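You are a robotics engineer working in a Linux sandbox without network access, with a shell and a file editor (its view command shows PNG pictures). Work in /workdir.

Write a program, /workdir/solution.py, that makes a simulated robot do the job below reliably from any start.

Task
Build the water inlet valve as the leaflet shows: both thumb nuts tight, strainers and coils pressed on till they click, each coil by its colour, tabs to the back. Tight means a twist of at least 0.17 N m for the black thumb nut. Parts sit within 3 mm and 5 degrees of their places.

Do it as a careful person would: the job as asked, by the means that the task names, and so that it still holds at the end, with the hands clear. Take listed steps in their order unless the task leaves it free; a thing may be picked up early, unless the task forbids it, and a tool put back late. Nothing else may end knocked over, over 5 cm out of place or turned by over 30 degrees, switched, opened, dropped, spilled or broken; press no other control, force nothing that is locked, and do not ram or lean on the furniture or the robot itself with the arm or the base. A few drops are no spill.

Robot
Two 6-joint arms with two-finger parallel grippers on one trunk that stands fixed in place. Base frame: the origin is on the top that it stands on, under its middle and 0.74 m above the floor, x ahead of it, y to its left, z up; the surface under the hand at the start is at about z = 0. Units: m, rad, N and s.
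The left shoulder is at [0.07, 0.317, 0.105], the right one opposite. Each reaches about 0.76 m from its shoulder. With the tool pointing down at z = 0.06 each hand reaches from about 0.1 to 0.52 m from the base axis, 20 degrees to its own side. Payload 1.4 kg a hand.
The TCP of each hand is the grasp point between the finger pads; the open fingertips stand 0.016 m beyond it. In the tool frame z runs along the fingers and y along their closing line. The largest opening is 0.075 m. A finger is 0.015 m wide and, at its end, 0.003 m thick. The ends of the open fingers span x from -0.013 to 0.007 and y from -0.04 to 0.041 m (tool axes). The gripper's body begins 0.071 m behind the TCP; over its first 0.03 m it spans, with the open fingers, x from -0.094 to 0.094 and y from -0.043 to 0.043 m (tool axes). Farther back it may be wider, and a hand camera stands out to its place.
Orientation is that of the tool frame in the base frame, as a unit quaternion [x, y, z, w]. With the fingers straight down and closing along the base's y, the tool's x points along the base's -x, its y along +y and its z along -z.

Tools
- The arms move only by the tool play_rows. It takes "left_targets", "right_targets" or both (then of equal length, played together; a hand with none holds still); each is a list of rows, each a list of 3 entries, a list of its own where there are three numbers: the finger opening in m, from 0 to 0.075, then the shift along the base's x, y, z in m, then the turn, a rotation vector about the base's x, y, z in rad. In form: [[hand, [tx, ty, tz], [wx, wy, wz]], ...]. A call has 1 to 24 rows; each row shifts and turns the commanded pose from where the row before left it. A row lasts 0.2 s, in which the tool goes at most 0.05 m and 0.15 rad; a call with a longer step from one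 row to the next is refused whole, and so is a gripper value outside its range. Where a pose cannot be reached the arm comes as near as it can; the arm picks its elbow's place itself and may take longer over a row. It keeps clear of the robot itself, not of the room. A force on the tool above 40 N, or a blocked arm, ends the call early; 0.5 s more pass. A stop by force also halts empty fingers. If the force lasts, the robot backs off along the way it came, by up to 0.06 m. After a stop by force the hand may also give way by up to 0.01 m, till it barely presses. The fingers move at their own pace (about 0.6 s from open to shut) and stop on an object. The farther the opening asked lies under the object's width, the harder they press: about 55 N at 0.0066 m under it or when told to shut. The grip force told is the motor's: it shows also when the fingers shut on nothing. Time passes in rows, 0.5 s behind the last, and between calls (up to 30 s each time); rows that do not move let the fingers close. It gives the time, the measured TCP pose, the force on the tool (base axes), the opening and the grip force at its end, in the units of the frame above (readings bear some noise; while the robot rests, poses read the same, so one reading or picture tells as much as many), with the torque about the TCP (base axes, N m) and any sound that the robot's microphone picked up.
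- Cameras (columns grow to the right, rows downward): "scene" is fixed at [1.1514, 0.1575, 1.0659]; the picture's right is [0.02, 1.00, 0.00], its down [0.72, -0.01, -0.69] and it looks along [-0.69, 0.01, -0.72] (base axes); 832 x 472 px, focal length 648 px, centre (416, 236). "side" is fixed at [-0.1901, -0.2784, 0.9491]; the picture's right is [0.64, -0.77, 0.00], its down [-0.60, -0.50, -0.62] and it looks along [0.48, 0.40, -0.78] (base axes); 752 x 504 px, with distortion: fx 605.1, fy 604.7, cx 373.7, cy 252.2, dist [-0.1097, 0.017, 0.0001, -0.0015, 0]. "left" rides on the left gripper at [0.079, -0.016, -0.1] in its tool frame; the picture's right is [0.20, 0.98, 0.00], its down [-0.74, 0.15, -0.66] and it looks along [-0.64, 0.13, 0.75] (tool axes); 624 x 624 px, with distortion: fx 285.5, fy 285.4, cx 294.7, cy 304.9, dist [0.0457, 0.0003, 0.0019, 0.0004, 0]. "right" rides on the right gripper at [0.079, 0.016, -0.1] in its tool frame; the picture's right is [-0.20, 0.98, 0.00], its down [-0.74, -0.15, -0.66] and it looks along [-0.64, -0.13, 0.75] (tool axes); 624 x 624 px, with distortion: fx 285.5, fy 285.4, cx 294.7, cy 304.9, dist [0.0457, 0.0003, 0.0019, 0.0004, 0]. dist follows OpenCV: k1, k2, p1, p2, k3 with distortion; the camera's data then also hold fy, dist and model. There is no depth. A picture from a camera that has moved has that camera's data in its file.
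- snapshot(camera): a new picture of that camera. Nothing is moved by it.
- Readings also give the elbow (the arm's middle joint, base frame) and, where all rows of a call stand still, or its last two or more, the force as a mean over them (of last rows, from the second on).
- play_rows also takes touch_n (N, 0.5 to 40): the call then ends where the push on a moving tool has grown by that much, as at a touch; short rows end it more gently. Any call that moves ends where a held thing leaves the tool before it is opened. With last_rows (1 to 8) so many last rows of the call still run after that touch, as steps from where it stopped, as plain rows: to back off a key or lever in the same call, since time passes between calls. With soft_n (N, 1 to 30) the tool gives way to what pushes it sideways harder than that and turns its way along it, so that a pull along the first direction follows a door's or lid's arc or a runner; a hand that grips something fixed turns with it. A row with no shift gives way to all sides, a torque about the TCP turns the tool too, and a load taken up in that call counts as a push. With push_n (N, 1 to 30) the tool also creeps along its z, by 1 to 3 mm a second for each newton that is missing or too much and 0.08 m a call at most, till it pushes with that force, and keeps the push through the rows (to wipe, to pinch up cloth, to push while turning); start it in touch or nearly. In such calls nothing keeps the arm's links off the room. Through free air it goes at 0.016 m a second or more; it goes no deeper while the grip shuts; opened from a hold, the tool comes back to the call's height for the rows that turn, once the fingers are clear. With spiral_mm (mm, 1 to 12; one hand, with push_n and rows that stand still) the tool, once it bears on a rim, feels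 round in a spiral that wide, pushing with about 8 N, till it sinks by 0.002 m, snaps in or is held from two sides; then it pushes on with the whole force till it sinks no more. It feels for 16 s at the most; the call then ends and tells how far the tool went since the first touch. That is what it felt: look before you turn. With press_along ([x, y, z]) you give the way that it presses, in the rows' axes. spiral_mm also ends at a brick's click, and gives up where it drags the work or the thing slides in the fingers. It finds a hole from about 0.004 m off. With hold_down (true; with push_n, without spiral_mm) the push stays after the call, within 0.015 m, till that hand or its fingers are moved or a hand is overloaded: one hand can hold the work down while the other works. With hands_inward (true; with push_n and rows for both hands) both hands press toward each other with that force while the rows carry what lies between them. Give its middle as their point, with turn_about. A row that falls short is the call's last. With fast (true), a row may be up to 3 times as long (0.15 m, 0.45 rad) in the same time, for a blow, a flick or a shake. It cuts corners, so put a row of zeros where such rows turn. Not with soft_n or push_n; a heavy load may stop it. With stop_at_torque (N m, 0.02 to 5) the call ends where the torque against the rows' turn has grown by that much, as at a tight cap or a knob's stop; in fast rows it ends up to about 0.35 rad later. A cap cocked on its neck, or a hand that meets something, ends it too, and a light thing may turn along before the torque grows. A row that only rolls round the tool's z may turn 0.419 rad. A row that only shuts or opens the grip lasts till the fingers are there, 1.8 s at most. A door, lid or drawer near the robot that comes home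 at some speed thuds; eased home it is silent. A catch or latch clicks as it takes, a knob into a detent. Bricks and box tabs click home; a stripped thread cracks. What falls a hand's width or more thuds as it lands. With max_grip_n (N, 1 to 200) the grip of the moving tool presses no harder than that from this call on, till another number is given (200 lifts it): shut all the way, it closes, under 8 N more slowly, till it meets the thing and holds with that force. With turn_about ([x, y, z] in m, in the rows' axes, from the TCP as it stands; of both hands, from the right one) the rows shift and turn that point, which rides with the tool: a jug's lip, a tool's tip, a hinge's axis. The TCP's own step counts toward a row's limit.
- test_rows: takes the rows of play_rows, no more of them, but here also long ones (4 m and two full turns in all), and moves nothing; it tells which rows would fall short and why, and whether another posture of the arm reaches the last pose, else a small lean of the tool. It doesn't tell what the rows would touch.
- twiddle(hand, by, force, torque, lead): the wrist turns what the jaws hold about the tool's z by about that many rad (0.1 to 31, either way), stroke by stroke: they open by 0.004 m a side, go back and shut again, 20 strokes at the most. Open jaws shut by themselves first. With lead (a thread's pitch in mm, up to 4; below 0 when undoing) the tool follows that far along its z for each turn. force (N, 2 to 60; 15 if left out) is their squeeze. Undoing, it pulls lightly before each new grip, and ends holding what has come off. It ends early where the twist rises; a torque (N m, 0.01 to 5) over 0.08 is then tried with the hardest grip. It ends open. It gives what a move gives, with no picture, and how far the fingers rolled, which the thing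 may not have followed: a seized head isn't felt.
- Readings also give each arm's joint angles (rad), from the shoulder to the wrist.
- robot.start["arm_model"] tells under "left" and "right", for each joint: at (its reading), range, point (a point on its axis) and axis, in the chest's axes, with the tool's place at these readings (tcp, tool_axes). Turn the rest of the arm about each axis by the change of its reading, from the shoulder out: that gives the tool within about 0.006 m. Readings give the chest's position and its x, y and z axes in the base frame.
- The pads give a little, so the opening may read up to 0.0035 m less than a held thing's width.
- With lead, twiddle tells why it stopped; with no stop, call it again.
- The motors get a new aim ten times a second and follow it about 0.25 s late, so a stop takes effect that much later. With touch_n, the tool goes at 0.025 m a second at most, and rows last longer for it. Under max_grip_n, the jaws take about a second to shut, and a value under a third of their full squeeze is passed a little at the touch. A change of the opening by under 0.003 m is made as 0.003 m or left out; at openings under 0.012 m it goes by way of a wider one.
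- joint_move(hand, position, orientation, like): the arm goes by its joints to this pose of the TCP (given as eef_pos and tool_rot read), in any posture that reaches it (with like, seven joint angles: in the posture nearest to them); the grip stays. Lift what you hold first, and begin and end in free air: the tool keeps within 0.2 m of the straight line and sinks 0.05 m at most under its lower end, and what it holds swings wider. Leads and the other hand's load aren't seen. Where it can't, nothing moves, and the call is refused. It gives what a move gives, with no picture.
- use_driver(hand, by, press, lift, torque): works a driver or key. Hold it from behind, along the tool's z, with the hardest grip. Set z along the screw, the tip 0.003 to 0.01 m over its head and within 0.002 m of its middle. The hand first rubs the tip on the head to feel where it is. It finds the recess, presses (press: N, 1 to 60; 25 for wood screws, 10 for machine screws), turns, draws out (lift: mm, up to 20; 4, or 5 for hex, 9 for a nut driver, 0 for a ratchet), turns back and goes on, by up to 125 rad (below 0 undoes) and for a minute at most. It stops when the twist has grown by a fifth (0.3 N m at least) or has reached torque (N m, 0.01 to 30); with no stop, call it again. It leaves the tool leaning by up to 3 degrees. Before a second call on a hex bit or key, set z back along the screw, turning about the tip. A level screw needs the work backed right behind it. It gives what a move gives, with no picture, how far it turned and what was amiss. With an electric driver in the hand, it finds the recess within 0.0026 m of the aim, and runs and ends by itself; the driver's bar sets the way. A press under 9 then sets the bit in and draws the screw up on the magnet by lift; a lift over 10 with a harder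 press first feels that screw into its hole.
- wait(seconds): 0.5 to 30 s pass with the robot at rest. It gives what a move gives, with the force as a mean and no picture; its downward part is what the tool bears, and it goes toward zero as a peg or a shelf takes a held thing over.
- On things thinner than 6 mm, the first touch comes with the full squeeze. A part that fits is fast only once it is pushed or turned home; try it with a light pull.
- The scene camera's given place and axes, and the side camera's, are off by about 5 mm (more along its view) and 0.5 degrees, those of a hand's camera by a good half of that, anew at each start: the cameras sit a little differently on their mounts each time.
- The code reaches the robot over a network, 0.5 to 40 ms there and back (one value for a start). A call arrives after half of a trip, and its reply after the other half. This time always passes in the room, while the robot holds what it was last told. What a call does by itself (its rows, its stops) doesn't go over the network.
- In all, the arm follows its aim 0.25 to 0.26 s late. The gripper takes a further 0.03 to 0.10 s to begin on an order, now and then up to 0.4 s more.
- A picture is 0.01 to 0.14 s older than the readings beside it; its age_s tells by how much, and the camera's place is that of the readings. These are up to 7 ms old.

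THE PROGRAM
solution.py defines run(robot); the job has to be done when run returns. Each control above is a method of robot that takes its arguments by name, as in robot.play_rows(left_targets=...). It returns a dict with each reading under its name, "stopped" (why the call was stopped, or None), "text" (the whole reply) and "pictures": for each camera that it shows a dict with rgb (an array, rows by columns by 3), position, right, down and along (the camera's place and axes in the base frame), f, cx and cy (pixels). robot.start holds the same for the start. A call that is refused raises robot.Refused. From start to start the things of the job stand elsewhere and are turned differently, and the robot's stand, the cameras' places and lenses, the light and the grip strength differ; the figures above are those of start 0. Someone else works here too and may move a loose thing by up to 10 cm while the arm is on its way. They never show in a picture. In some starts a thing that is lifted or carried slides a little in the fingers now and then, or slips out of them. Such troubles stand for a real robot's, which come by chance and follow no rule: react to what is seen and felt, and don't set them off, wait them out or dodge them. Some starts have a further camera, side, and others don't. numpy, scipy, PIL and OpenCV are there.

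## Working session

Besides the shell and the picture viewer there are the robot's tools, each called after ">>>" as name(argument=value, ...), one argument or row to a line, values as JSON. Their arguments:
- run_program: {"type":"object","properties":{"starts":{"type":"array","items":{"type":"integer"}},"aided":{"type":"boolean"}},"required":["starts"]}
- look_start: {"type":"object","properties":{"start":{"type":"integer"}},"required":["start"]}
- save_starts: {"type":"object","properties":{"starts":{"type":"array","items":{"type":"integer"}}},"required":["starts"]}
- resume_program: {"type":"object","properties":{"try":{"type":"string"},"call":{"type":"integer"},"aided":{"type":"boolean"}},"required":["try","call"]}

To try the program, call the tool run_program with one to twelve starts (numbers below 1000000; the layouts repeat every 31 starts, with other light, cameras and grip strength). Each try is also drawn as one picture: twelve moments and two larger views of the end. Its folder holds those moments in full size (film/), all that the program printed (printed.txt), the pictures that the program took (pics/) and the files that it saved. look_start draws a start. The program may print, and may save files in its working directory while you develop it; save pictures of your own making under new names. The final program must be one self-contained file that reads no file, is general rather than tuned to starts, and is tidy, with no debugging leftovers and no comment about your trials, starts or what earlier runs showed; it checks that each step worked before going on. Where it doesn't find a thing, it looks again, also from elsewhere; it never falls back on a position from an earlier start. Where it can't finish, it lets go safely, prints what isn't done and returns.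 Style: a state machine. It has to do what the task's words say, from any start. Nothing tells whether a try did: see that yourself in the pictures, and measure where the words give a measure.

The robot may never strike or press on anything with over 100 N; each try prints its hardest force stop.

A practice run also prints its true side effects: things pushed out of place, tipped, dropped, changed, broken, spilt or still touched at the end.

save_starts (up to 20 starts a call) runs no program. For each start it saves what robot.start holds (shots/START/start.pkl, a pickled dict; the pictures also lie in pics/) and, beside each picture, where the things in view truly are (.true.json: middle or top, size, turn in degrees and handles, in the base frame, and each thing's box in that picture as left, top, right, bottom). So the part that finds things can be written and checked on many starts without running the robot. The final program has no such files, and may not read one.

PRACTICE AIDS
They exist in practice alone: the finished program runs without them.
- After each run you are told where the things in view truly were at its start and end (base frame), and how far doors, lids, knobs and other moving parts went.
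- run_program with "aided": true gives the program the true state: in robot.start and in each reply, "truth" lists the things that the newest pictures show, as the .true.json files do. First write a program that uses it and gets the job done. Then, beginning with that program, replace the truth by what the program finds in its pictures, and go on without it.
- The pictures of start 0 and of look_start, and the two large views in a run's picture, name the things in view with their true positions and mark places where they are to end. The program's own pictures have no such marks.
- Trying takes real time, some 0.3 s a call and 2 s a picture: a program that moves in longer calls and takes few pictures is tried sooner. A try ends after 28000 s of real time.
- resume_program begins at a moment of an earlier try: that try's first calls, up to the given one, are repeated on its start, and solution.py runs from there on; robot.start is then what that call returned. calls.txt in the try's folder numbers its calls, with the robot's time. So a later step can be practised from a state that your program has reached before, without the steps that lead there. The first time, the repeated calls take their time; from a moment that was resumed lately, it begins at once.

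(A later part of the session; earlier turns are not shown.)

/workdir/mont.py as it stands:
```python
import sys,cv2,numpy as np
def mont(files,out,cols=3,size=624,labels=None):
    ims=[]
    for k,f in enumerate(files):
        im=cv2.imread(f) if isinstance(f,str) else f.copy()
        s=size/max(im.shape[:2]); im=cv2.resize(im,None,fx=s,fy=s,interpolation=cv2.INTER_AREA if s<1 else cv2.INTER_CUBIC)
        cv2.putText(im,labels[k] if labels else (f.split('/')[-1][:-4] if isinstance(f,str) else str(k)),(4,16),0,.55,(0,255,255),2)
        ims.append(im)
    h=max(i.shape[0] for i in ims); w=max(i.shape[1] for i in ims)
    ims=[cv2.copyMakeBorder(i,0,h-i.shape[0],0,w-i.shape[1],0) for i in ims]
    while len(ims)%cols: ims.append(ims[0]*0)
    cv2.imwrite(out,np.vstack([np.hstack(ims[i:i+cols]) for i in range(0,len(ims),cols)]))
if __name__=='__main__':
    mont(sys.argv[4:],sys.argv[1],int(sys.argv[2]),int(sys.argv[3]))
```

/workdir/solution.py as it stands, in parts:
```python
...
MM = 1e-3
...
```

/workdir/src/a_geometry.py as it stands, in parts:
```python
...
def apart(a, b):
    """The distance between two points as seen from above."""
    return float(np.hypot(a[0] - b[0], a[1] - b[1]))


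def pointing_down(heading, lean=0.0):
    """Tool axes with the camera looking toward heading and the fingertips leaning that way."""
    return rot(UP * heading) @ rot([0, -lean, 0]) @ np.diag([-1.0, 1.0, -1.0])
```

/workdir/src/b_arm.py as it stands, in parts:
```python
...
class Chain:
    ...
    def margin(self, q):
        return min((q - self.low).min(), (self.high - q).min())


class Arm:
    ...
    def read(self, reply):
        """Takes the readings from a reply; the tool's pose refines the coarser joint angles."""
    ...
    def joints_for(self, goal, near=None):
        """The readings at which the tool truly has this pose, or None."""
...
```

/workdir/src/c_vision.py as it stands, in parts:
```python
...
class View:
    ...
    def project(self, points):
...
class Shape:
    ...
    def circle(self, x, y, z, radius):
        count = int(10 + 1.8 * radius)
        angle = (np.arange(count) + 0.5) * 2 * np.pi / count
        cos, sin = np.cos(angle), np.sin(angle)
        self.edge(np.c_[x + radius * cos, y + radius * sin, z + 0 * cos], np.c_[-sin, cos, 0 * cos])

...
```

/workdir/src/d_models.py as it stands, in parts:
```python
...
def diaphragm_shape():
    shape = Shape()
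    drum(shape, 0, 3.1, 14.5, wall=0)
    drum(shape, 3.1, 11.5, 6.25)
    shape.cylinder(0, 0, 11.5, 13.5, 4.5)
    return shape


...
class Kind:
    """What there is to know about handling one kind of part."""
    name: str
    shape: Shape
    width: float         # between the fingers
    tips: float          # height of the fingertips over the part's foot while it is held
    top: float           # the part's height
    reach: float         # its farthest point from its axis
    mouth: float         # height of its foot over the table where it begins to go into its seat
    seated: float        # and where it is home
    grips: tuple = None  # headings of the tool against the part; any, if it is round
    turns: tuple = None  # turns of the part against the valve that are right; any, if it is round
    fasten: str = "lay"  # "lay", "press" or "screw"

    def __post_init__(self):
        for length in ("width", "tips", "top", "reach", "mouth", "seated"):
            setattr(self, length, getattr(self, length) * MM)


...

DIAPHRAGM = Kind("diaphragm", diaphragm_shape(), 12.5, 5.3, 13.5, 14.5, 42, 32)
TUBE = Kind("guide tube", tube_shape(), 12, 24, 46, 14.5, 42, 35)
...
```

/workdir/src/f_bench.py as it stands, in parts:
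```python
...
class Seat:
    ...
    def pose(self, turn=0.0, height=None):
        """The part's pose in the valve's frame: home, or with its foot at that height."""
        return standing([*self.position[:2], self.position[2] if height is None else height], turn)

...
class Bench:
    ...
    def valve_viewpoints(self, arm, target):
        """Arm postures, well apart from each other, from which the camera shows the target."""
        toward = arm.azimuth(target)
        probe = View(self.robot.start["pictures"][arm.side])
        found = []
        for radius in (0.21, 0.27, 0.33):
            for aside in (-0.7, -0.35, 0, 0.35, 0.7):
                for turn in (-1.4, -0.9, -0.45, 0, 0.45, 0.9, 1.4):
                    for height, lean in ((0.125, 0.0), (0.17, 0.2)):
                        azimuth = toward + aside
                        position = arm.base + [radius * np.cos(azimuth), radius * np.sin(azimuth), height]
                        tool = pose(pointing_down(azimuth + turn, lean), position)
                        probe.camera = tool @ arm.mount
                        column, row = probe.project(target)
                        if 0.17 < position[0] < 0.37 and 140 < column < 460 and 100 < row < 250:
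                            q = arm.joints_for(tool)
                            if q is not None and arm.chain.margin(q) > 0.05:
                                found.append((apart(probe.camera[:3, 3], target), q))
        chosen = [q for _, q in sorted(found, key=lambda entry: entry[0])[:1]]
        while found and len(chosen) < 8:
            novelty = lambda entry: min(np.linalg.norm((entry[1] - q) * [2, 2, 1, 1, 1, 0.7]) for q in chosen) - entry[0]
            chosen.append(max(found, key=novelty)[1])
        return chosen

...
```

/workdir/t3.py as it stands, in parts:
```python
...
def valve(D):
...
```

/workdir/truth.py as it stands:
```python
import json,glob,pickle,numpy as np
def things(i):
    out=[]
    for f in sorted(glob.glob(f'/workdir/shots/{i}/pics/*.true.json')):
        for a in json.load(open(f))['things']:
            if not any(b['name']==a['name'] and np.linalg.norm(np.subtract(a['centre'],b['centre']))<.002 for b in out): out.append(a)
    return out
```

```bash
cd /workdir && cat src/g_hands.py; cat dev.py x1.py lib.py t23.py
```

```text
# ----------------------------------------------------------------------------------- handling

SPARE = 20 * MM    # how much wider than a part the fingers open to take it
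LOOK = 22 * MM     # how far above a part's top the fingertips wait while the camera looks at it


@dataclass
class Grasp:
    """How an arm takes a part: the tool's heading against the part, and its lean."""
    arm: Arm
    kind: Kind
    heading: float
    lean: float = 0.0
    cost: float = 0.0

    def tool(self, tips=None):
        """The tool's pose in the part's frame."""
        R = pointing_down(self.heading, self.lean)
        tips = self.kind.tips if tips is None else tips
        return pose(R, UP * (tips + 4 * MM) - R[:, 2] * (TIP - 4 * MM))


class Planner:
    """Chooses grasps and wrist turns that the arms can reach and that keep the fingers clear."""

    def __init__(self, bench):
        self.bench = bench

    def cost(self, arm, tool, gap, but=None, rise=0.0):
        """How awkward a tool pose is; None if it can't be had, also when raised by rise."""
        q = arm.joints_for(tool)
        if q is None or arm.chain.margin(q) < 0.07:
            return None
        if rise:
            q = arm.joints_for(shifted(tool, UP * rise), q)
            if q is None or arm.chain.margin(q) < 0.04:
                return None
        room = self.bench.clearance(apply(tool, finger_points(gap)), but)
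        if room < 1.5 * MM:
            return None
        return 0.15 * abs(q[5]) + 3 * max(0.0, 0.25 - arm.chain.margin(q)) + max(0.0, 8 - room / MM) / 4

    def picks(self, arm, part, leans=(0.0,)):
        kind, yaw = part.kind, yaw_of(part.pose)
        grasps = []
        for heading in ALL_ROUND if kind.grips is None else kind.grips:
            for lean in leans:
                grasp = Grasp(arm, kind, heading, lean)
                cost = self.cost(arm, standing(part.position, yaw) @ grasp.tool(), kind.width + SPARE, part, 0.012)
                tried = any(g.arm is arm and abs(wrap(g.heading - heading)) < 0.4 and abs(g.lean - lean) < 0.1
                            for g in part.spurned)
                if cost is not None:
                    askew = 0 if kind.grips is None else abs(np.sin(2 * heading))
                    grasp.cost = cost + 2 * abs(lean) + 0.4 * askew + 3 * tried
                    grasps.append(grasp)
        return sorted(grasps, key=lambda grasp: grasp.cost)

    def fitting(self, grasp, seat):
        """The least awkward turn for a part so held to go into its seat: (cost, turn), or None."""
        kind, options = grasp.kind, []
        for turn in ALL_ROUND if kind.turns is None else kind.turns:
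            tool = self.bench.valve @ seat.pose(turn) @ grasp.tool()
            cost = self.cost(grasp.arm, tool, kind.width + 5 * MM, rise=kind.mouth - kind.seated + 6 * MM)
            if cost is not None:
                along_row = abs(np.cos(turn + grasp.heading))
                options.append((cost + 0.3 * along_row, turn))
        return min(options, default=None)

    def direct(self, part, seat):
        """Upright grasps by the builder that lead straight into the seat, the best first."""
        options, fits = [], {}
        for grasp in self.picks(self.bench.builder, part):
            key = None if part.kind.grips is None else grasp.heading
            if key not in fits:
                fits[key] = self.fitting(grasp, seat)
            if fits[key] is not None:
                options.append((grasp.cost + fits[key][0], grasp))
        return sorted(options, key=lambda option: option[0])

    def feasible(self, arm, tool, gap):
        """Asks the robot whether it gets there and has some room to correct, without meeting itself."""
        self.bench.use(arm)
        try:
            goal = arm.reaching(tool)
            inward = (arm.base - tool[:3, 3]) * [1, 1, 0] / apart(arm.base, tool[:3, 3])
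            room = [arm.reaching(shifted(tool, 7 * MM * way), goal)
                    for way in (inward, np.cross(UP, inward), -UP, -np.cross(UP, inward))]
            return arm.allows(arm.route(arm.q, goal, Bench.TRAVEL)[::-2][::-1] + room, gap)
        except Setback:
            return False


class Hand:
    """An arm at work on one part."""

    def __init__(self, bench, grasp):
        self.bench, self.grasp, self.arm, self.kind = bench, grasp, grasp.arm, grasp.kind
        self.held = None   # the part's pose in the tool's frame
        self.grip_gap = 0.0

    # Taking.

    def locate(self, view, guess, reach):
        """A loose part's pose as this view shows it, or None."""
        round_part = self.kind.grips is None
        turns = (0,) if round_part else (-4, 0, 4) if self.kind is PLATE else (-10, 0, 10)
        guess = snap(view, self.kind.shape, [stepped(guess, [0, 0, t * DEG, 0, 0, 0]) for t in turns], reach)
        if guess is None:
            return None
        doubt = [0.7 * DEG, 0.7 * DEG, 1e-4 if round_part else 10 * DEG, 5 * MM, 5 * MM, 3 * MM]
        found = fit(view, self.kind.shape, guess, doubt, widths=(3, 3, 2, 2, 1.5, 1, 1))
        return found.pose if found.quality > 0.5 else None

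    def grasp_pose(self, part):
        tips = self.kind.tips
        if self.kind is PLATE:
            tips = max(tips - part.position[2], -4 * MM) if part.position[2] > 8 * MM else tips
        return standing(part.position, yaw_of(part.pose)) @ self.grasp.tool(tips)

    def approach(self, part):
        """Brings the open fingers round the part; False if it is no longer where it was."""
        arm, kind = self.arm, self.kind
        self.bench.use(arm)
        arm.opening = kind.width + SPARE
        rise = UP * (kind.top - kind.tips + LOOK)
        self.bench.travel(arm, arm.reaching(shifted(self.grasp_pose(part), rise)), still=3)
        seen = self.locate(self.bench.picture(arm), part.pose, 22)
        if seen is None:
            return False
        part.pose = seen
        above = shifted(self.grasp_pose(part), UP * 3 * MM)
        if not (arm.line(shifted(above, 0.6 * rise)) and arm.line(above, still=2)):
            raise Setback("the fingers were stopped on their way down")
        seen = self.locate(self.bench.picture(arm), part.pose, 8)
        if seen is None:
            return False
        part.pose = seen
        return True

    def take(self, part):
        arm, goal = self.arm, self.grasp_pose(part)
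        arm.settle(goal, across=1.0 * MM, upward=0.7 * MM, turn=1.2 * DEG)
        error = difference(goal, arm.pose())
        if np.hypot(*error[:2]) > 3.5 * MM or abs(error[2]) > 2 * MM:
            raise Setback(f"the fingers did not get round the {self.kind.name}")
        before = arm.pose()
        arm.grip(0.0)
        if not -4.5 * MM < arm.gap - self.kind.width < 2.5 * MM:
            raise Setback(f"the fingers did not close on the {self.kind.name}")
        self.grip_gap = arm.gap
        held = inv(before) @ part.pose
        held[1, 3] -= apply(held, self.pivot)[1]
        if self.kind is PLATE:
            held[:3, :3] = self.grasp.tool()[:3, :3].T
        self.held = held

    @property
    def pivot(self):
        """The point of the part that lies between the fingertips."""
        return UP * min(self.kind.tips + 4 * MM, self.kind.top / 2 + self.kind.tips / 2)

    # Carrying.

    def holding(self):
        return abs(self.arm.gap - self.grip_gap) < 2.5 * MM

    def carry(self, target, height):
        """Takes the part to the pose target, with its foot at least height over the table on the way."""
        arm = self.arm
        goal = arm.reaching(target @ inv(self.held))
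        below = (arm.pose() @ self.held)[2, 3] - arm.pose()[2, 3]
        arrived = arm.follow(arm.route(arm.q, goal, height - below), still=3)
        if not self.holding():
            raise Setback(f"the {self.kind.name} slipped out of the fingers")
        if not arrived:
            raise Setback(f"the {arm.side} arm was stopped on its way")

    def look_in_hand(self, view, doubt=1.0):
        """Measures how the part sits in the fingers, and hides it for what else is looked for."""
        shape, guess = self.kind.shape, view.tool @ self.held
        spread = np.array([1.0 * DEG, 1.0 * DEG, 1e-4 if self.kind.grips is None else 3 * DEG] + [1.5 * MM] * 3)
        found = fit(view, shape, guess, spread * doubt, self.pivot, (4, 3, 2, 1.5, 1, 1))
        if found.quality < 0.45:
            raise Setback(f"the {self.kind.name} does not sit in the fingers as it should")
        self.held = inv(view.tool) @ found.pose
        view.hide(shape.hulls(), found.pose)

    # Putting down.

    def bear(self, q, force, rows=3):
        """Presses straight down at the readings q, force beyond what friction takes."""
        arm = self.arm
        aim = arm.bearing(q, force)
        aim[1:3] += 0.85 * arm.FRICTION[1:3]
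        return arm.play([arm.aim + (aim - arm.aim) * (k + 1) / rows for k in range(rows)] + [aim])

    def foot(self):
        return self.arm.pose() @ self.held

    def lower(self, target):
        """Lowers the part straight onto the pose target and a little beyond; gives how far it stops short."""
        arm = self.arm
        arm.line(shifted(target, -UP * 1.5 * MM) @ inv(self.held), pace=0.15)
        return self.foot()[2, 3] - target[2, 3]

    def let_go(self, spare):
        """Eases off, opens the fingers and draws them straight up."""
        arm = self.arm
        arm.play([arm.q])
        arm.grip(self.kind.width + spare)
        self.held = None
        arm.line(shifted(arm.pose(), UP * (self.kind.top - self.kind.tips + LOOK)), pace=0.3, still=2)

    def set_down(self, target):
        self.carry(shifted(target, UP * 25 * MM), 0.075)
        self.look_in_hand(self.bench.picture(self.arm))
        self.arm.line(shifted(target, UP * 8 * MM) @ inv(self.held))
        self.arm.settle(shifted(target, UP * 7 * MM) @ inv(self.held), 4 * MM, 3 * MM, 0.7 * DEG)
        self.lower(shifted(target, -UP * MM))
        placed = self.foot()
        self.let_go(SPARE)
        return standing(placed[:3, 3], yaw_of(placed))

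    # Fitting.

    def sight(self, doubt=1.0):
        """One picture tells both how the part is held and where the valve is; gives the valve's pose."""
        view = self.bench.picture(self.arm)
        self.look_in_hand(view, doubt)
        valve = self.bench.lock_valve(view, self.bench.valve)
        if valve is None:
            raise Setback("the valve is not where it was")
        self.bench.valve = standing([*valve[:2, 3], 0], yaw_of(valve))
        return valve

    def sinking(self, depth):
        """The turn of the shoulder alone that lowers the tool by depth, and the level drift it brings."""
        way = self.arm.chain.jacobian(self.arm.link + self.arm.offset)[1][:3, 1]
        angle = -depth / way[2]
        return angle, way * angle * [1, 1, 0]

    def hover(self, mouth, gap=2.5 * MM):
        """Holds the part just over its seat's mouth so that the shoulder alone will lower it in."""
        goal = shifted(mouth, UP * gap - self.sinking(gap)[1]) @ inv(self.held)
        return self.arm.settle(goal, across=0.3 * MM, upward=0.8 * MM, turn=0.8 * DEG, tries=20)

    def enter(self, mouth, depth=3.5 * MM):
        """Lowers the part into the mouth by the shoulder alone; gives how deep it got."""
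        arm = self.arm
        angle = self.sinking(self.foot()[2, 3] - mouth[2, 3] + depth)[0]
        shoulder = np.eye(6)[1]
        start = arm.q
        arm.play([start + shoulder * (arm.FRICTION[1] + angle * k / 4) for k in range(5)] +
                 [start + shoulder * (arm.FRICTION[1] + angle)])
        return mouth[2, 3] - self.foot()[2, 3]


# ---- development harness
import pickle, time, traceback
np.set_printoptions(precision=2,suppress=True,linewidth=200)
REC=[]; OUT=open('log.txt','w'); NPIC=[0]
def log(*a): print(*a,file=OUT,flush=True)
class Rec:
    def __init__(s,r): s.r=r; s.start=r.start; s.Refused=r.Refused; s.n=0; s.t=0; s.truth=r.start.get('truth',[]); REC.append(('start',{},r.start))
    def __getattr__(s,name):
        def call(**k):
            s.n+=1; rep=getattr(s.r,name)(**k); s.t=rep.get('t',s.t); c=dict(rep)
            if name=='snapshot':
                NPIC[0]+=1; s.truth=rep.get('truth',[]); c['pictures']={a:{**b,'rgb':cv2.imencode('.png',b['rgb'])[1]} for a,b in rep['pictures'].items()}
            elif name!='test_rows':
                extra=[l for l in rep['text'].split('\n') if not any(l.startswith(p) for p in('t:','left_','right_','chest','left joints allow','right joints allow','truth'))]
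                if extra or rep['stopped']: log(f'   [{s.n} t={s.t}] {name}',{a:b for a,b in k.items() if 'targets' not in a},rep['stopped'],extra)
            REC.append((name,k,c)); return rep
        return call
_fit=fit; FITS=[]
def fit(view,shape,guess,spread,*a,**k):
    f=_fit(view,shape,guess,spread,*a,**k); d=difference(f.pose,guess)
    name=next((k.name for k in KINDS if k.shape is shape),'valve' if len(shape.points)>300 else 'other')
    log(f'   fit#{NPIC[0]} {name} q={f.quality:.2f} n={f.count} at',f.pose[:3,3]*1e3,f'tilt {tilt_of(f.pose)/DEG:.1f} moved',d[:3]*1e3,d[3:]/DEG)
    FITS.append((NPIC[0],name,shape.outline(view,f.pose)[1].astype(np.float32),f.quality)); return f
_settle=Arm.settle
def settle(s,goal,*a,**k):
    n=s.robot.n; e0=difference(goal,s.pose()); ok=_settle(s,goal,*a,**k); e=difference(goal,s.pose())
    log(f'   settle {ok} calls={s.robot.n-n} from',e0[:3]*1e3,e0[3:]/DEG,'to',e[:3]*1e3,e[3:]/DEG); return ok
Arm.settle=settle
def finish(robot):
    pickle.dump((REC,FITS),open('rec.pkl','wb')); log('calls',robot.n,'pictures',NPIC[0],'t',robot.t,'cpu',time.process_time())
NAMES={'black thumb nut':'thumb nut'}
def rel(R,b,name):
    v=[a for a in R.truth if a['name']=='valve body']
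    if not v: return
    W=standing(v[0]['centre'][:2]+[0],v[0]['yaw']*DEG); log('   truth valve',v[0]['centre'],v[0]['yaw'])
    for a in R.truth:
        p=apply(inv(W),a['centre'])
        if NAMES.get(a['name'],a['name'])==name and abs(p[0])<.11 and abs(p[1])<.054: log('   truth',a['name'],p*1e3,'yaw',a['yaw']-v[0]['yaw'],'tilt',a.get('tilt'))
def experiment(R):
    b=Bench(R); P=Planner(b); v=[a for a in R.truth if a['name']=='valve body'][0]; W=standing(v['centre'][:2]+[0],v['yaw']*DEG)
    known=list(R.truth)
    for a in b.arms: b.calibrate_mount(a,R.start['pictures'][a.side]); a.anchor(); b.park(a)
    b.builder,b.helper=sorted(b.arms,key=lambda a:apart(a.base,W[:3,3]))
    for a in(b.builder,b.helper):
        g,views=b.calibrate_joints(a,W if b.valve is None else b.valve)
        if b.valve is None: b.valve=g
        log('calibrated',a.side,a.offset/DEG,a.stand[:3,3]*1e3,yaw_of(a.stand)/DEG,g[:3,3]*1e3)
    X=b.valve@inv(W)
    for a in known:
        k=[k for k in KINDS if k.name==NAMES.get(a['name'],a['name'])]
        if k:
            k=k[0]; T=standing(np.array(a['centre'])-UP*k.top/2,a['yaw']*DEG)
            if k in COILS: T=stepped(T,[0,0,0,0,-.0035,0])
            b.parts.append(Part(k,X@T))
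    for seat in b.seats:
        log('=====',seat,'call',R.n,'t',R.t); kind=seat.kind
        part=min([p for p in b.parts if p.kind is kind],key=lambda p:apart(p.position,b.builder.base))
        for leg in range(2):
            opts=P.direct(part,seat); grasp=next((g for c,g in opts if P.feasible(g.arm,standing(part.position,yaw_of(part.pose))@g.tool(),kind.width+SPARE)),None); direct=grasp is not None
            if not direct:
                arm=min(b.arms,key=lambda a:apart(a.base,part.position))
                grasp=next(g for g in P.picks(arm,part,(0,-.2,.2,-.4,.4,-.6,.6)) if P.feasible(arm,standing(part.position,yaw_of(part.pose))@g.tool(),kind.width+SPARE))
            log(' grasp',grasp.arm.side,'direct',direct,'at',part.position*1e3,f'heading {grasp.heading/DEG:.0f} lean {grasp.lean} cost {grasp.cost:.2f}')
            h=Hand(b,grasp); arm=h.arm
            if not h.approach(part):
                t=[a for a in R.truth if NAMES.get(a['name'],a['name'])==kind.name]; log('NOT THERE',t); 
                t=[a for a in t if all(apart(apply(X,a['centre']),p.position)>.01 for p in b.parts) and apart(a['centre'],W[:3,3])>.1]
                part.pose=X@standing(np.array(t[0]['centre'])-UP*kind.top/2,t[0]['yaw']*DEG); assert h.approach(part)
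            h.take(part); b.parts.remove(part); log(' gap',arm.gap,'held',h.held[:3,3]*1e3)
            if direct: break
            best=None
            for y in(0,-.02,-.04):
              for yaw in ALL_ROUND if kind is not PLATE else(np.pi/2,-np.pi/2,1.3,1.85,-1.3,-1.85):
                T=standing([.15,y,0],yaw); c=P.cost(arm,T@grasp.tool(),kind.width+SPARE,rise=.012)
                if c is None or (best and c>best[0]): continue
                d=P.direct(Part(kind,T),seat) if kind.grips else [(0,0)]
                if d and(best is None or c+d[0][0]<best[0]) and P.feasible(arm,T@grasp.tool(),kind.width+SPARE): best=(c+d[0][0],T)
            part=Part(kind,h.set_down(best[1])); b.parts.append(part); log(' staged',part.position*1e3)
        turn=P.fitting(grasp,seat)[1]
        h.carry(b.valve@seat.pose(turn,kind.mouth+8*MM),.1); valve=h.sight(); mouth=valve@seat.pose(turn,kind.mouth); log(' held',h.held[:3,3]*1e3)
        for attempt in range(3):
            h.hover(mouth); arm.play([arm.aim]); valve=h.sight(); mouth=valve@seat.pose(turn,kind.mouth); log(' held',h.held[:3,3]*1e3); h.hover(mouth)
            depth=h.enter(mouth); log(f' ENTER depth {depth*1e3:.1f} off',(h.foot()-mouth)[:2,3]*1e3,'F',arm.force)
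            if depth>1.5*MM or kind is NUT: break
            valve=h.sight(); mouth=valve@seat.pose(turn,kind.mouth); log(' at touch',(h.foot()-mouth)[:3,3]*1e3)
            arm.line(shifted(mouth,UP*3*MM)@inv(h.held))
        home=valve@seat.pose(turn)
        if kind is NUT:
            h.bear(arm.q,3); log(' foot',(h.foot()-mouth)[:3,3]*1e3,'F',arm.force); h.sight(); log(' foot',(h.foot()-mouth)[:3,3]*1e3); rel(R,b,kind.name)
            for i in range(4):
                rep=R.twiddle(hand=arm.side,by=31,force=20,torque=.22,lead=.8); arm.read(rep); log(' foot',(h.foot()-mouth)[:3,3]*1e3,'gap',arm.gap,'F',arm.force,'q6',arm.q[5]); b.picture(arm); rel(R,b,kind.name)
                if rep['stopped'] or 'tight' in rep['text'] or 'rose' in rep['text']: break
            arm.aim=arm.q; arm.opening=arm.gap; h.let_go(12*MM); arm.anchor()
        else:
            short=h.lower(home); log(f' lowered short {short*1e3:.1f}',(h.foot()-home)[:2,3]*1e3,'F',arm.force)
            for F in (3,) if kind.fasten=='lay' else (5,10,15,20,25,30):
                h.bear(arm.q,F); log(f' bear {F}',(h.foot()-home)[:3,3]*1e3,f'tilt {tilt_of(h.foot())/DEG:.1f} F',arm.force)
                if 'click' in arm.heard: break
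            h.let_go(6*MM)
        view=b.picture(arm); seat.done=True; valve=b.lock_valve(view,b.valve)
        if valve is not None:
            f=fit(view,kind.shape,valve@seat.pose(turn),[2*DEG,2*DEG,5*DEG if kind.grips else 1e-4,1*MM,1*MM,5*MM]); log(' CHECK',(inv(valve)@f.pose)[:3,3]*1e3)
        rel(R,b,kind.name)
    b.park(b.builder)
def run(robot):
    R=Rec(robot)
    try: experiment(R)
    except Exception: log(traceback.format_exc()); print(traceback.format_exc()[-300:])
    finish(R)
import glob,pickle,sys,os
for _f in sorted(glob.glob('/workdir/src/*.py')): exec(compile(open(_f).read(),_f,'exec'))
np.set_printoptions(precision=3,suppress=True,linewidth=170)
from mont import mont
def draw(view,shape,T,s=3,im=None,col=(0,255,0)):
    P,px,n=shape.outline(view,T)
    if im is None: im=cv2.resize(view.rgb[:,:,::-1],None,fx=s,fy=s,interpolation=cv2.INTER_CUBIC)
    for p in px: cv2.circle(im,tuple(np.rint((p+.5)*s-.5).astype(int).tolist()),1,col,-1)
    return im
exec(open('lib.py').read())
from truth import things
import time
class Fake:
    def __init__(s,i): s.start=pickle.load(open(f'shots/{i}/start.pkl','rb'))
for i in(1,10,11,9,19):
    b=Bench(Fake(i)); v=[a for a in things(i) if a['name']=='valve body'][0]; W=standing(v['centre'][:2]+[0],v['yaw']*DEG); b.valve=W
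    b.builder,b.helper=sorted(b.arms,key=lambda a:apart(a.base,W[:3,3])); P=Planner(b)
    for a in b.arms:
        t=time.time(); ok=b.calibrate_mount(a,b.robot.start['pictures'][a.side]); Q=b.valve_viewpoints(a,W[:3,3]+UP*.03); print(i,a.side,ok,a.mount[:3,3]*1e3,len(Q),len({tuple(q) for q in Q}),len(a.route(a.q,Q[0],.135)),round(time.time()-t,2))
    o=[]
    for s in b.seats:
        f=[P.fitting(Grasp(b.builder,s.kind,h),s) for h in s.kind.grips or (0,)]; o.append((sum(x is not None for x in f),min([round(float(x[0]),1) for x in f if x],default=None))); s.done=True
    print(o)
```

```bash
cd /workdir && python - <<'E'
import re
s=open('src/f_bench.py').read()
old=s[s.index("        for radius in (0.21, 0.27, 0.33):"):s.index("        chosen = [q for _, q in sorted")]
new='''        for radius in (0.21, 0.27, 0.33, 0.39):
            for aside in (-0.7, -0.35, 0, 0.35, 0.7):
                for turn in (-1.4, -0.9, -0.45, 0, 0.45, 0.9, 1.4):
                    for height, lean in ((0.125, 0.0), (0.17, 0.2), (0.15, 0.4), (0.2, 0.55)):
                        azimuth = toward + aside
                        position = arm.base + [radius * np.cos(azimuth), radius * np.sin(azimuth), height]
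                        tool = pose(pointing_down(azimuth + turn, lean), position)
                        probe.camera = tool @ arm.mount
                        column, row = probe.project(target)
                        if 0.17 < position[0] < 0.37 and 140 < column < 460 and 100 < row < 270:
                            q = arm.joints_for(tool)
                            if q is not None and arm.chain.margin(q) > 0.05:
                                found.append((apart(probe.camera[:3, 3], target) + 0.1 * lean, q))
'''
s=s.replace(old,new)
open('src/f_bench.py','w').write(s)
E
python t23.py
```

```text
1 left True [ 78.556 -14.603 -97.149] 8 8 13 0.23
1 right True [  77.38    16.941 -100.471] 8 8 17 0.12
[(0, None), (0, None), (0, None), (1, 0.1), (1, 0.1), (1, 0.1), (2, 0.7), (1, 1.0), (1, 0.9), (1, 1.8), (1, 1.8), (5, 0.1), (5, 0.3), (4, 0.3)]
10 left True [ 73.465 -15.188 -97.463] 8 8 22 0.26
10 right True [  80.164   16.707 -101.581] 8 8 16 0.11
[(0, None), (0, None), (0, None), (1, 0.1), (1, 0.1), (1, 0.1), (2, 0.6), (1, 0.9), (1, 1.0), (1, 1.5), (1, 1.5), (5, 0.1), (5, 0.4), (5, 0.6)]
11 left True [  81.988  -17.638 -100.539] 8 8 21 0.2
11 right True [  80.074   15.953 -100.499] 8 8 17 0.11
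[(0, None), (0, None), (0, None), (1, 0.1), (1, 0.1), (1, 0.1), (2, 0.6), (1, 0.9), (1, 1.0), (1, 1.5), (1, 1.5), (5, 0.1), (5, 0.4), (5, 0.4)]
9 left True [ 77.756 -17.673 -99.159] 8 8 18 0.25
9 right True [ 80.207  17.759 -97.688] 8 8 16 0.17
[(0, None), (0, None), (0, None), (1, 0.1), (1, 0.1), (1, 0.1), (2, 0.7), (1, 1.0), (1, 0.9), (1, 1.5), (1, 1.5), (6, 0.2), (6, 0.4), (5, 0.3)]
19 left True [  80.271  -18.057 -103.893] 8 8 18 0.23
19 right True [  80.885   13.61  -101.846] 8 8 16 0.19
[(0, None), (0, None), (0, None), (1, 0.1), (1, 0.1), (1, 0.1), (2, 0.6), (1, 1.2), (1, 0.9), (1, 1.5), (1, 1.5), (7, 0.4), (6, 0.5), (6, 0.4)]
```

```bash
cd /workdir && python - <<'E'
s=open('src/d_models.py').read()
s=s.replace('''    fasten: str = "lay"  # "lay", "press" or "screw"
''','''    fasten: str = "lay"  # "lay", "press" or "screw"
    slide: float = 0.0   # the last bit of the way, which it slides by itself as the fingers don't fit
''').replace('"mouth", "seated"):','"mouth", "seated", "slide"):')
s=s.replace('diaphragm_shape(), 12.5, 5.3, 13.5, 14.5, 42, 32)','diaphragm_shape(), 12.5, 6.0, 13.5, 14.5, 42, 32, slide=3.2)')
open('src/d_models.py','w').write(s)
s=open('src/g_hands.py').read()
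s=s.replace('''tool = self.bench.valve @ seat.pose(turn) @ grasp.tool()
            cost = self.cost(grasp.arm, tool, kind.width + 5 * MM, rise=kind.mouth - kind.seated + 6 * MM)''','''tool = self.bench.valve @ seat.pose(turn, kind.seated + kind.slide) @ grasp.tool()
            cost = self.cost(grasp.arm, tool, kind.width + 5 * MM, rise=kind.mouth - kind.seated + 6 * MM)''')
open('src/g_hands.py','w').write(s)
s=open('x1.py').read()
s=s.replace("home=valve@seat.pose(turn)\n","home=valve@seat.pose(turn,kind.seated+kind.slide+(1.5*MM if kind.slide else 0))\n")
s=s.replace("for F in (3,) if kind.fasten=='lay' else","for F in () if kind.slide else (3,) if kind.fasten=='lay' else")
open('x1.py','w').write(s)
E
python t23.py | grep -v left | grep -v right; cat src/*.py dev.py x1.py > solution.py; python -c "import solution"; rm -f log.txt
```

```text
[(1, 1.6), (1, 1.6), (1, 1.6), (1, 0.1), (1, 0.1), (1, 0.1), (2, 0.7), (1, 1.0), (1, 0.9), (1, 1.8), (1, 1.8), (5, 0.1), (5, 0.3), (4, 0.3)]
[(1, 1.6), (1, 1.6), (1, 1.6), (1, 0.1), (1, 0.1), (1, 0.1), (2, 0.6), (1, 0.9), (1, 1.0), (1, 1.5), (1, 1.5), (5, 0.1), (5, 0.4), (5, 0.6)]
[(1, 1.6), (1, 1.6), (1, 1.6), (1, 0.1), (1, 0.1), (1, 0.1), (2, 0.6), (1, 0.9), (1, 1.0), (1, 1.5), (1, 1.5), (5, 0.1), (5, 0.4), (5, 0.4)]
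[(1, 1.6), (1, 1.6), (1, 1.6), (1, 0.1), (1, 0.1), (1, 0.1), (2, 0.7), (1, 1.0), (1, 0.9), (1, 1.5), (1, 1.5), (6, 0.2), (6, 0.4), (5, 0.3)]
[(1, 1.6), (1, 1.6), (1, 1.6), (1, 0.1), (1, 0.1), (1, 0.1), (2, 0.6), (1, 1.2), (1, 0.9), (1, 1.5), (1, 1.5), (7, 0.4), (6, 0.5), (6, 0.4)]
```

>>> run_program(
  starts=[11,23],
  aided=true,
)

```text
start 11: the program ran to its end; ended at 70 s after 32 calls; force stops 0; side effects: none; picture: runs/011_start11/film.png
truly, at the start (base frame, m): valve body middle [0.241, 0.197, 0.033], turned 24.0 degrees; diaphragm middle [0.223, 0.528, 0.011], turned -143.0 degrees; guide tube middle [0.326, 0.53, 0.027], turned -90.0 degrees; diaphragm middle [0.256, 0.46, 0.011], turned -90.0 degrees; guide tube middle [0.326, 0.46, 0.027], turned -90.0 degrees; diaphragm middle [0.256, 0.39, 0.011], turned -90.0 degrees; guide tube middle [0.326, 0.39, 0.027], turned -90.0 degrees; clamp plate middle [0.354, -0.1, 0.018], turned -90.0 degrees; black thumb nut middle [0.421, -0.04, 0.011], turned -90.0 degrees; strainer middle [0.396, 0.475, 0.013], turned -90.0 degrees; black thumb nut middle [0.421, -0.12, 0.011], turned -90.0 degrees; strainer middle [0.396, 0.405, 0.013], turned -90.0 degrees; red coil middle [0.26, -0.1, 0.019], turned -90.0 degrees; white coil middle [0.26, -0.172, 0.019], turned -90.0 degrees; blue coil middle [0.26, -0.028, 0.019], turned -90.0 degrees; coil tray middle [0.334, -0.1, 0.008], turned -90.0 degrees
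truly, at the end (base frame, m): valve body middle [0.241, 0.197, 0.033], turned 24.0 degrees; diaphragm middle [0.223, 0.528, 0.011], turned -143.0 degrees; guide tube middle [0.326, 0.53, 0.027], turned -90.0 degrees; diaphragm middle [0.256, 0.46, 0.011], turned -90.0 degrees; guide tube middle [0.326, 0.46, 0.027], turned -90.0 degrees; diaphragm middle [0.256, 0.39, 0.011], turned -90.0 degrees; guide tube middle [0.326, 0.39, 0.027], turned -90.0 degrees; clamp plate middle [0.354, -0.1, 0.018], turned -90.0 degrees; black thumb nut middle [0.421, -0.04, 0.011], turned -90.0 degrees; strainer middle [0.396, 0.475, 0.013], turned -90.0 degrees; black thumb nut middle [0.421, -0.12, 0.011], turned -90.0 degrees; strainer middle [0.396, 0.405, 0.013], turned -90.0 degrees; red coil middle [0.26, -0.1, 0.019], turned -90.0 degrees; white coil middle [0.26, -0.172, 0.019], turned -90.0 degrees; blue coil middle [0.26, -0.028, 0.019], turned -90.0 degrees; seal tray middle [0.334, 0.46, 0.007], turned -90.0 degrees
aceback (most recent call last):
  File "solution.py", line 1313, in run
    try: experiment(R)
         ~~~~~~~~~~^^^
  File "solution.py", line 1251, in experiment
    g,views=b.calibrate_joints(a,W if b.valve is None else b.valve)
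    ^^^^^^^
TypeError: cannot unpack non-iterable NoneType object

start 23: the program ran to its end; ended at 107 s after 54 calls; force stops 0; side effects: valve diaphragm is still touched; picture: runs/011_start23/film.png
truly, at the start (base frame, m): valve body middle [0.29, -0.073, 0.033], turned -26.0 degrees; diaphragm middle [0.124, 0.221, 0.007], turned -11.0 degrees; guide tube middle [0.326, 0.28, 0.027], turned -90.0 degrees; diaphragm middle [0.256, 0.21, 0.011], turned -90.0 degrees; guide tube middle [0.326, 0.21, 0.027], turned -90.0 degrees; diaphragm middle [0.256, 0.14, 0.011], turned -90.0 degrees; guide tube middle [0.326, 0.14, 0.027], turned -90.0 degrees; clamp plate middle [0.354, -0.35, 0.018], turned -90.0 degrees; black thumb nut middle [0.421, -0.29, 0.011], turned -90.0 degrees; strainer middle [0.396, 0.225, 0.013], turned -90.0 degrees; black thumb nut middle [0.421, -0.37, 0.011], turned -90.0 degrees; strainer middle [0.396, 0.155, 0.013], turned -90.0 degrees; red coil middle [0.239, -0.368, 0.019], turned -48.0 degrees; white coil middle [0.269, -0.458, 0.019], turned -15.0 degrees; blue coil middle [0.26, -0.278, 0.019], turned -90.0 degrees; coil tray middle [0.334, -0.35, 0.008], turned -90.0 degrees
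truly, at the end (base frame, m): valve body middle [0.29, -0.073, 0.033], turned -26.0 degrees; diaphragm middle [0.124, 0.221, 0.007], turned -11.0 degrees; guide tube middle [0.326, 0.28, 0.027], turned -90.0 degrees; diaphragm middle [0.256, 0.21, 0.011], turned -90.0 degrees; guide tube middle [0.326, 0.21, 0.027], turned -90.0 degrees; diaphragm middle [0.255, -0.038, 0.052], turned 154.0 degrees; guide tube middle [0.326, 0.14, 0.027], turned -90.0 degrees; clamp plate middle [0.354, -0.35, 0.018], turned -90.0 degrees; black thumb nut middle [0.421, -0.29, 0.011], turned -90.0 degrees; strainer middle [0.396, 0.225, 0.013], turned -90.0 degrees; black thumb nut middle [0.421, -0.37, 0.011], turned -90.0 degrees; strainer middle [0.396, 0.155, 0.013], turned -90.0 degrees; red coil middle [0.239, -0.368, 0.019], turned -48.0 degrees; white coil middle [0.269, -0.458, 0.019], turned -15.0 degrees; blue coil middle [0.26, -0.278, 0.019], turned -90.0 degrees; seal tray middle [0.334, 0.21, 0.007], turned -90.0 degrees
, line 1178, in sight
    self.look_in_hand(view, doubt)
    ~~~~~~~~~~~~~~~~~^^^^^^^^^^^^^
  File "solution.py", line 1133, in look_in_hand
    raise Setback(f"the {self.kind.name} does not sit in the fingers as it should")
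<run_path>.Setback: the diaphragm does not sit in the fingers as it should
```

```bash
cd /workdir; cut -c1-220 runs/011_start11/log.txt; echo ------; cut -c1-220 runs/011_start23/log.txt
```

```text
   fit#0 other q=0.92 n=124 at [191.81 632.17 110.31] tilt 179.5 moved [ 3.11  2.07 -0.59] [ 0.05 -0.01  0.01]
   fit#0 other q=0.95 n=124 at [ 398.5  -294.12  124.55] tilt 179.1 moved [1.3  0.28 0.05] [-0.12  0.01  0.11]
   fit#1 valve q=0.87 n=497 at [234.48 198.97   0.34] tilt 2.5 moved [-2.07  0.91  0.34] [ 0.7   2.4  -1.81]
   fit#2 valve q=0.86 n=541 at [247.13 196.26   3.05] tilt 1.0 moved [-1.85  3.49  3.05] [ 0.11  1.02 -0.23]
   fit#3 valve q=0.88 n=579 at [246.88 194.3   -1.16] tilt 1.2 moved [ 1.31 -0.02 -1.16] [-1.15  0.16  0.01]
   fit#4 valve q=0.89 n=571 at [246.59 195.92   0.33] tilt 0.4 moved [0.06 0.09 0.33] [-0.04  0.38 -0.08]
   fit#5 valve q=0.89 n=618 at [247.61 197.16  -0.77] tilt 0.4 moved [ 0.58  0.53 -0.77] [ 0.33 -0.26 -0.15]
calibrated left [ 0.   -0.57  0.08 -1.9   0.17 -1.91] [0.   0.   0.05] 0.0 [247.79 196.59   0.  ]
   fit#6 valve q=0.84 n=488 at [237.57 203.71   2.12] tilt 1.0 moved [-1.13 -0.93  2.12] [0.96 0.31 1.51]
   fit#7 valve q=0.87 n=552 at [230.19 192.24  -9.37] tilt 1.2 moved [ 3.55 19.71 -9.37] [-1.12 -0.27 -0.11]
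   fit#8 valve q=0.87 n=592 at [241.49 200.41   0.98] tilt 0.5 moved [ 0.29 -1.34  0.98] [0.37 0.35 0.04]
   fit#9 valve q=0.93 n=575 at [245.84 200.31   4.15] tilt 0.7 moved [-3.57 -5.66  4.15] [ 0.72 -0.01 -0.27]
   fit#10 valve q=0.84 n=515 at [238.73 196.37  -8.44] tilt 1.0 moved [-2.5  15.92 -8.44] [-0.74  0.61  0.18]
   fit#11 valve q=0.86 n=559 at [235.47 196.52   5.42] tilt 0.3 moved [ -3.05 -10.7    5.42] [ 0.3   0.01 -0.25]
   fit#12 valve q=0.86 n=461 at [229.32 197.75   2.26] tilt 0.5 moved [ 0.97 -2.69  2.26] [0.38 0.29 0.25]
   fit#13 valve q=0.89 n=558 at [237.53 200.71   4.29] tilt 0.6 moved [-2.69 -4.84  4.29] [ 0.55  0.34 -0.16]
Traceback (most recent call last):
  File "solution.py", line 1313, in run
    try: experiment(R)
         ~~~~~~~~~~^^^
  File "solution.py", line 1251, in experiment
    g,views=b.calibrate_joints(a,W if b.valve is None else b.valve)
    ^^^^^^^
TypeError: cannot unpack non-iterable NoneType object

calls 32 pictures 13 t 69.9 cpu 3.694318896
------
   fit#0 other q=0.93 n=124 at [397.18 295.29 118.24] tilt 179.6 moved [-0.32  1.29  0.44] [ 0.46 -0.07 -0.11]
   fit#0 other q=0.83 n=124 at [ 398.51 -293.38  128.98] tilt 179.4 moved [1.11 1.32 3.58] [-0.13 -0.07  0.04]
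   fit#1 valve q=0.89 n=614 at [285.85 -90.43  -3.14] tilt 3.5 moved [-1.31 -1.61 -3.14] [-2.44  2.49 -2.27]
   fit#2 valve q=0.77 n=572 at [299.85 -71.64   2.68] tilt 1.6 moved [-2.19 -3.76  2.68] [0.65 1.51 0.73]
   fit#3 valve q=0.89 n=612 at [304.06 -75.22  -0.33] tilt 0.2 moved [ 0.59 -0.02 -0.33] [-0.01 -0.19 -0.23]
   fit#4 valve q=0.90 n=595 at [304.19 -75.08   0.54] tilt 0.2 moved [-0.62  0.58  0.54] [0.21 0.01 0.13]
   fit#5 valve q=0.81 n=549 at [301.62 -73.28  -0.75] tilt 0.5 moved [-0.64  0.87 -0.75] [0.14 0.46 0.21]
calibrated right [ 0.   -0.18 -0.97 -2.66  0.   -2.12] [0.   0.   0.06] 0.0 [303.78 -74.84   0.  ]
   fit#6 valve q=0.89 n=613 at [288.27 -66.01  -5.19] tilt 1.7 moved [ 1.34  0.09 -5.19] [1.14 1.26 0.15]
   fit#7 valve q=0.86 n=441 at [291.87 -73.22   2.7 ] tilt 0.4 moved [-1.57  4.11  2.7 ] [ 0.06  0.38 -0.26]
   fit#8 valve q=0.89 n=578 at [294.88 -73.45   0.91] tilt 0.5 moved [-1.32  0.13  0.91] [-0.5   0.19 -0.  ]
   fit#9 valve q=0.92 n=572 at [293.19 -74.1   -0.31] tilt 0.3 moved [-0.14 -0.39 -0.31] [-0.13  0.27  0.02]
   fit#10 valve q=0.89 n=551 at [295.57 -71.69  -0.35] tilt 0.3 moved [ 0.09 -0.42 -0.35] [-0.17  0.18  0.13]
calibrated left [-0.   -0.69  0.32 -1.5   0.39 -0.26] [ 8.74 -2.75  0.37] 0.054194387704009736 [294.97 -72.37   0.  ]
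===== diaphragm at -46 mm call 28 t 65.0
 grasp right direct True at [269.8  138.16   4.25] heading 270 lean 0.0 cost 0.54
   fit#11 diaphragm q=0.87 n=92 at [270.22 137.96   1.39] tilt 0.2 moved [-1.44  0.19 -2.86] [ 0.01 -0.15  0.  ]
   fit#12 diaphragm q=0.82 n=92 at [270.34 138.71   1.93] tilt 0.2 moved [0.02 0.26 0.54] [ 0.02 -0.01  0.  ]
   settle True calls=10 from [-0.47  2.21 -7.48] [-0.27  0.15  0.13] to [0.19 0.01 0.46] [ 0.08  0.24 -0.11]
 gap 0.0102 held [ 0.1  -0.02 21.15]
   fit#13 diaphragm q=0.55 n=53 at [266.78 -43.69  48.  ] tilt 0.6 moved [ 0.83  0.35 -0.72] [ 0.33  0.06 -0.  ]
   fit#13 valve q=0.87 n=532 at [304.18 -74.06  -1.08] tilt 0.1 moved [ 0.4   0.79 -1.08] [-0.04 -0.1   0.14]
 held [-0.59 -0.62 21.86]
   settle True calls=2 from [ 2.39  3.35 -4.67] [ 0.19 -0.61  0.09] to [0.01 0.01 0.3 ] [-0.09 -0.46  0.1 ]
   fit#14 diaphragm q=0.42 n=55 at [268.07 -41.77  42.87] tilt 0.7 moved [-1.04 -1.5  -0.22] [-0.3   0.23  0.  ]
Traceback (most recent call last):
  File "solution.py", line 1313, in run
    try: experiment(R)
         ~~~~~~~~~~^^^
  File "solution.py", line 1288, in experiment
    h.hover(mouth); arm.play([arm.aim]); valve=h.sight(); mouth=valve@seat.pose(turn,kind.mouth); log(' held',h.held[:3,3]*1e3); h.hover(mouth)
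                                               ~~~~~~~^^
  File "solution.py", line 1178, in sight
    self.look_in_hand(view, doubt)
    ~~~~~~~~~~~~~~~~~^^^^^^^^^^^^^
  File "solution.py", line 1133, in look_in_hand
    raise Setback(f"the {self.kind.name} does not sit in the fingers as it should")
<run_path>.Setback: the diaphragm does not sit in the fingers as it should

calls 54 pictures 14 t 106.5 cpu 3.873364875
```

```bash
cd /workdir && cat > show.py <<'E'
"""show.py RUN n[,n..] [scale] [x0,y0,x1,y1] : hand pictures with fits"""
import sys,pickle,glob,cv2,numpy as np
from mont import mont
def load(run):
    d=glob.glob(f'/workdir/runs/{run}*')[0]; REC,FITS=pickle.load(open(d+'/rec.pkl','rb'))
    snaps=[r for r in REC if r[0]=='snapshot']; return REC,FITS,snaps
if __name__=='__main__':
    REC,FITS,snaps=load(sys.argv[1]); s=float(sys.argv[3]) if len(sys.argv)>3 else 1
    box=[int(v) for v in sys.argv[4].split(',')] if len(sys.argv)>4 and sys.argv[4]!='-' else None
    ims=[]
    for n in map(int,sys.argv[2].split(',')):
        p=list(snaps[n-1][2]['pictures'].values())[0]; im=cv2.imdecode(p['rgb'],1)[:,:,::-1]
        x0,y0,x1,y1=box or (0,0,im.shape[1],im.shape[0])
        im=cv2.resize(np.ascontiguousarray(im[y0:y1,x0:x1]),None,fx=s,fy=s,interpolation=cv2.INTER_CUBIC if s>=1 else cv2.INTER_AREA)
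        if len(sys.argv)<=5:
          for k,name,px,q in FITS:
            if k==n:
                for u in px: cv2.circle(im,tuple(np.rint((u-[x0,y0]+.5)*s-.5).astype(int).tolist()),1 if s>2 else 0,(0,255,0) if name=='valve' else (0,0,255),-1)
        cv2.putText(im,str(n),(4,16),0,.6,(0,255,255),2); ims.append(im)
    c=max(1,min(len(ims),int(1700//ims[0].shape[1]))); H=max(i.shape[0] for i in ims); W=max(i.shape[1] for i in ims)
    out=np.zeros((H*((len(ims)+c-1)//c),W*c,3),np.uint8)
    for i,im in enumerate(ims): out[i//c*H:i//c*H+im.shape[0],i%c*W:i%c*W+im.shape[1]]=im
    cv2.imwrite('/workdir/v/s.png',out)
E
python show.py 011_start23 12,13,14 4 230,280,370,440
python - <<'E'
from show import *
np.set_printoptions(precision=3,suppress=True,linewidth=200)
REC,F,S=load('011_start11')
for i,(n,k,r) in enumerate(REC):
    if n=='snapshot':
        for a,p in r['pictures'].items(): print('   snap',a,np.array(p['position']),p.get('age_s'),[k for k in r if k not in('pictures','truth')])
    elif n=='play_rows' and 'right_targets' in k: print(i,len(k['right_targets']),r['t'],r['right_eef_pos'],r['right_joint angles'],r['right_wrist_force'])
E
```

```text
4 13 8.1 [0.283, -0.453, 0.1522] [-0.597, 0.068, 0.0, 1.634, 1.333, 1.576, 0.0] [2.5, 0.1, 0.9]
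   snap left [0.217 0.191 0.227] 0.019 ['stopped', 'text', 'taken']
   snap left [0.168 0.405 0.246] 0.04 ['stopped', 'text', 'taken']
   snap left [0.078 0.119 0.244] 0.023 ['stopped', 'text', 'taken']
   snap left [0.211 0.303 0.211] 0.027 ['stopped', 'text', 'taken']
   snap left [0.205 0.125 0.226] 0.042 ['stopped', 'text', 'taken']
17 24 42.5 [0.1981, 0.065, 0.1744] [1.197, 0.476, 0.0, 1.016, 1.445, 1.653, 0.431] [-0.2, 0.6, -0.8]
   snap right [0.116 0.008 0.255] 0.02 ['stopped', 'text', 'taken']
19 16 46.5 [0.2434, -0.198, 0.2049] [0.377, -0.483, 0.0, 1.904, 1.236, 1.279, -0.511] [-0.8, -0.5, -0.1]
   snap right [ 0.161 -0.287  0.248] 0.031 ['stopped', 'text', 'taken']
21 19 51.0 [0.1775, 0.0083, 0.2032] [1.079, 0.052, 0.0, 1.482, 1.288, 1.107, -0.955] [-2.0, -2.6, -3.5]
   snap right [ 0.224 -0.104  0.246] 0.026 ['stopped', 'text', 'taken']
23 21 56.0 [0.1766, 0.009, 0.2033] [1.285, -0.052, 0.0, 1.606, 1.093, 1.833, 0.454] [1.5, -0.8, -1.7]
   snap right [ 0.079 -0.062  0.247] 0.018 ['stopped', 'text', 'taken']
25 15 59.7 [0.3479, -0.1392, 0.2054] [0.384, 0.049, 0.0, 1.475, 1.293, 1.112, -0.948] [-2.7, -0.7, -1.2]
   snap right [ 0.311 -0.255  0.249] 0.025 ['stopped', 'text', 'taken']
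27 14 63.3 [0.2349, -0.0956, 0.2045] [0.862, -0.319, 0.0, 1.826, 1.072, 1.571, -0.003] [1.4, 0.2, 1.1]
   snap right [ 0.145 -0.176  0.247] 0.03 ['stopped', 'text', 'taken']
29 13 66.6 [0.3133, -0.0039, 0.1559] [0.836, 0.255, 0.0, 1.422, 1.082, 1.395, -0.44] [-2.3, -2.4, -2.1]
   snap right [ 0.267 -0.108  0.215] 0.018 ['stopped', 'text', 'taken']
31 13 69.9 [0.1977, 0.0654, 0.1528] [1.211, 0.25, 0.0, 1.442, 1.042, 1.573, 0.0] [0.2, -0.2, 0.4]
   snap right [ 0.143 -0.034  0.214] 0.03 ['stopped', 'text', 'taken']
```

View /workdir/v/s.png

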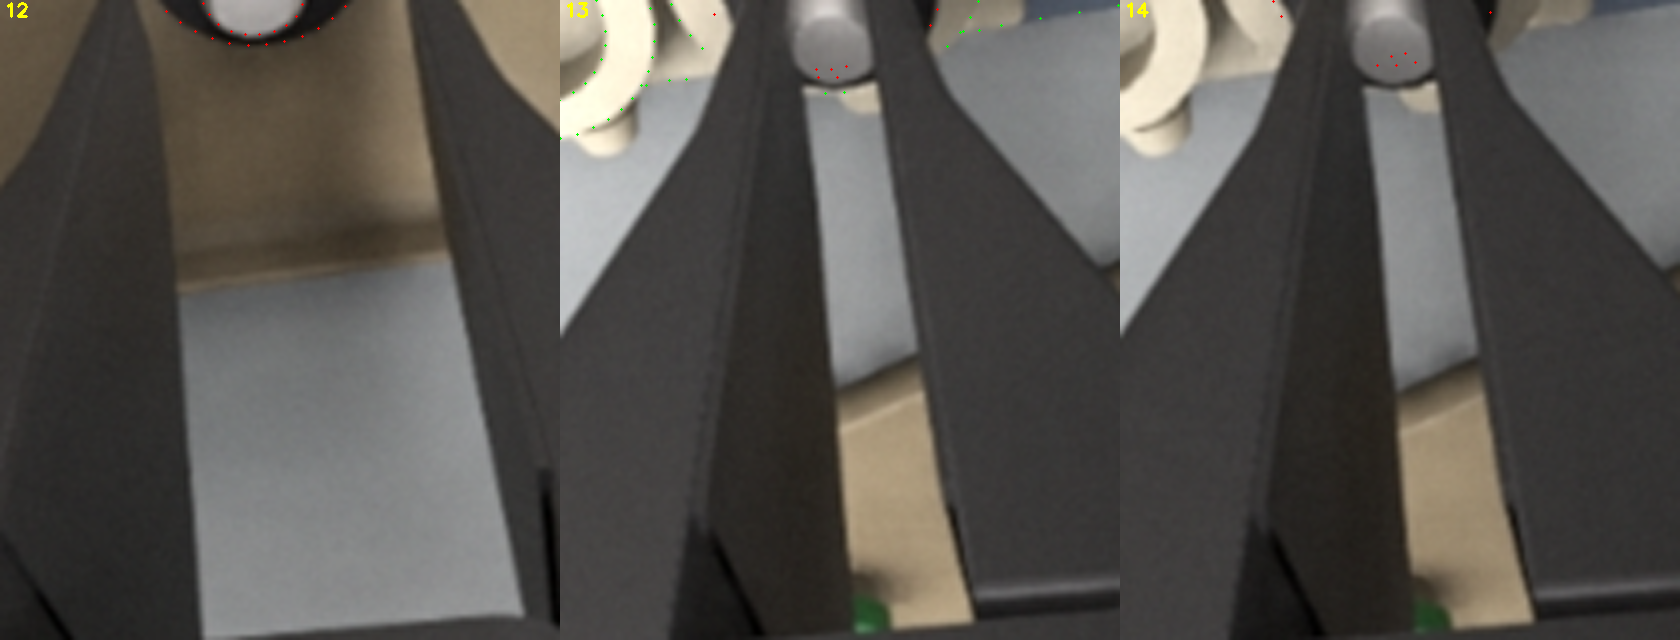

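```bash
cd /workdir && python show.py 011_start23 12,13,14 5 240,215,350,325
```

```text
(no output)
```

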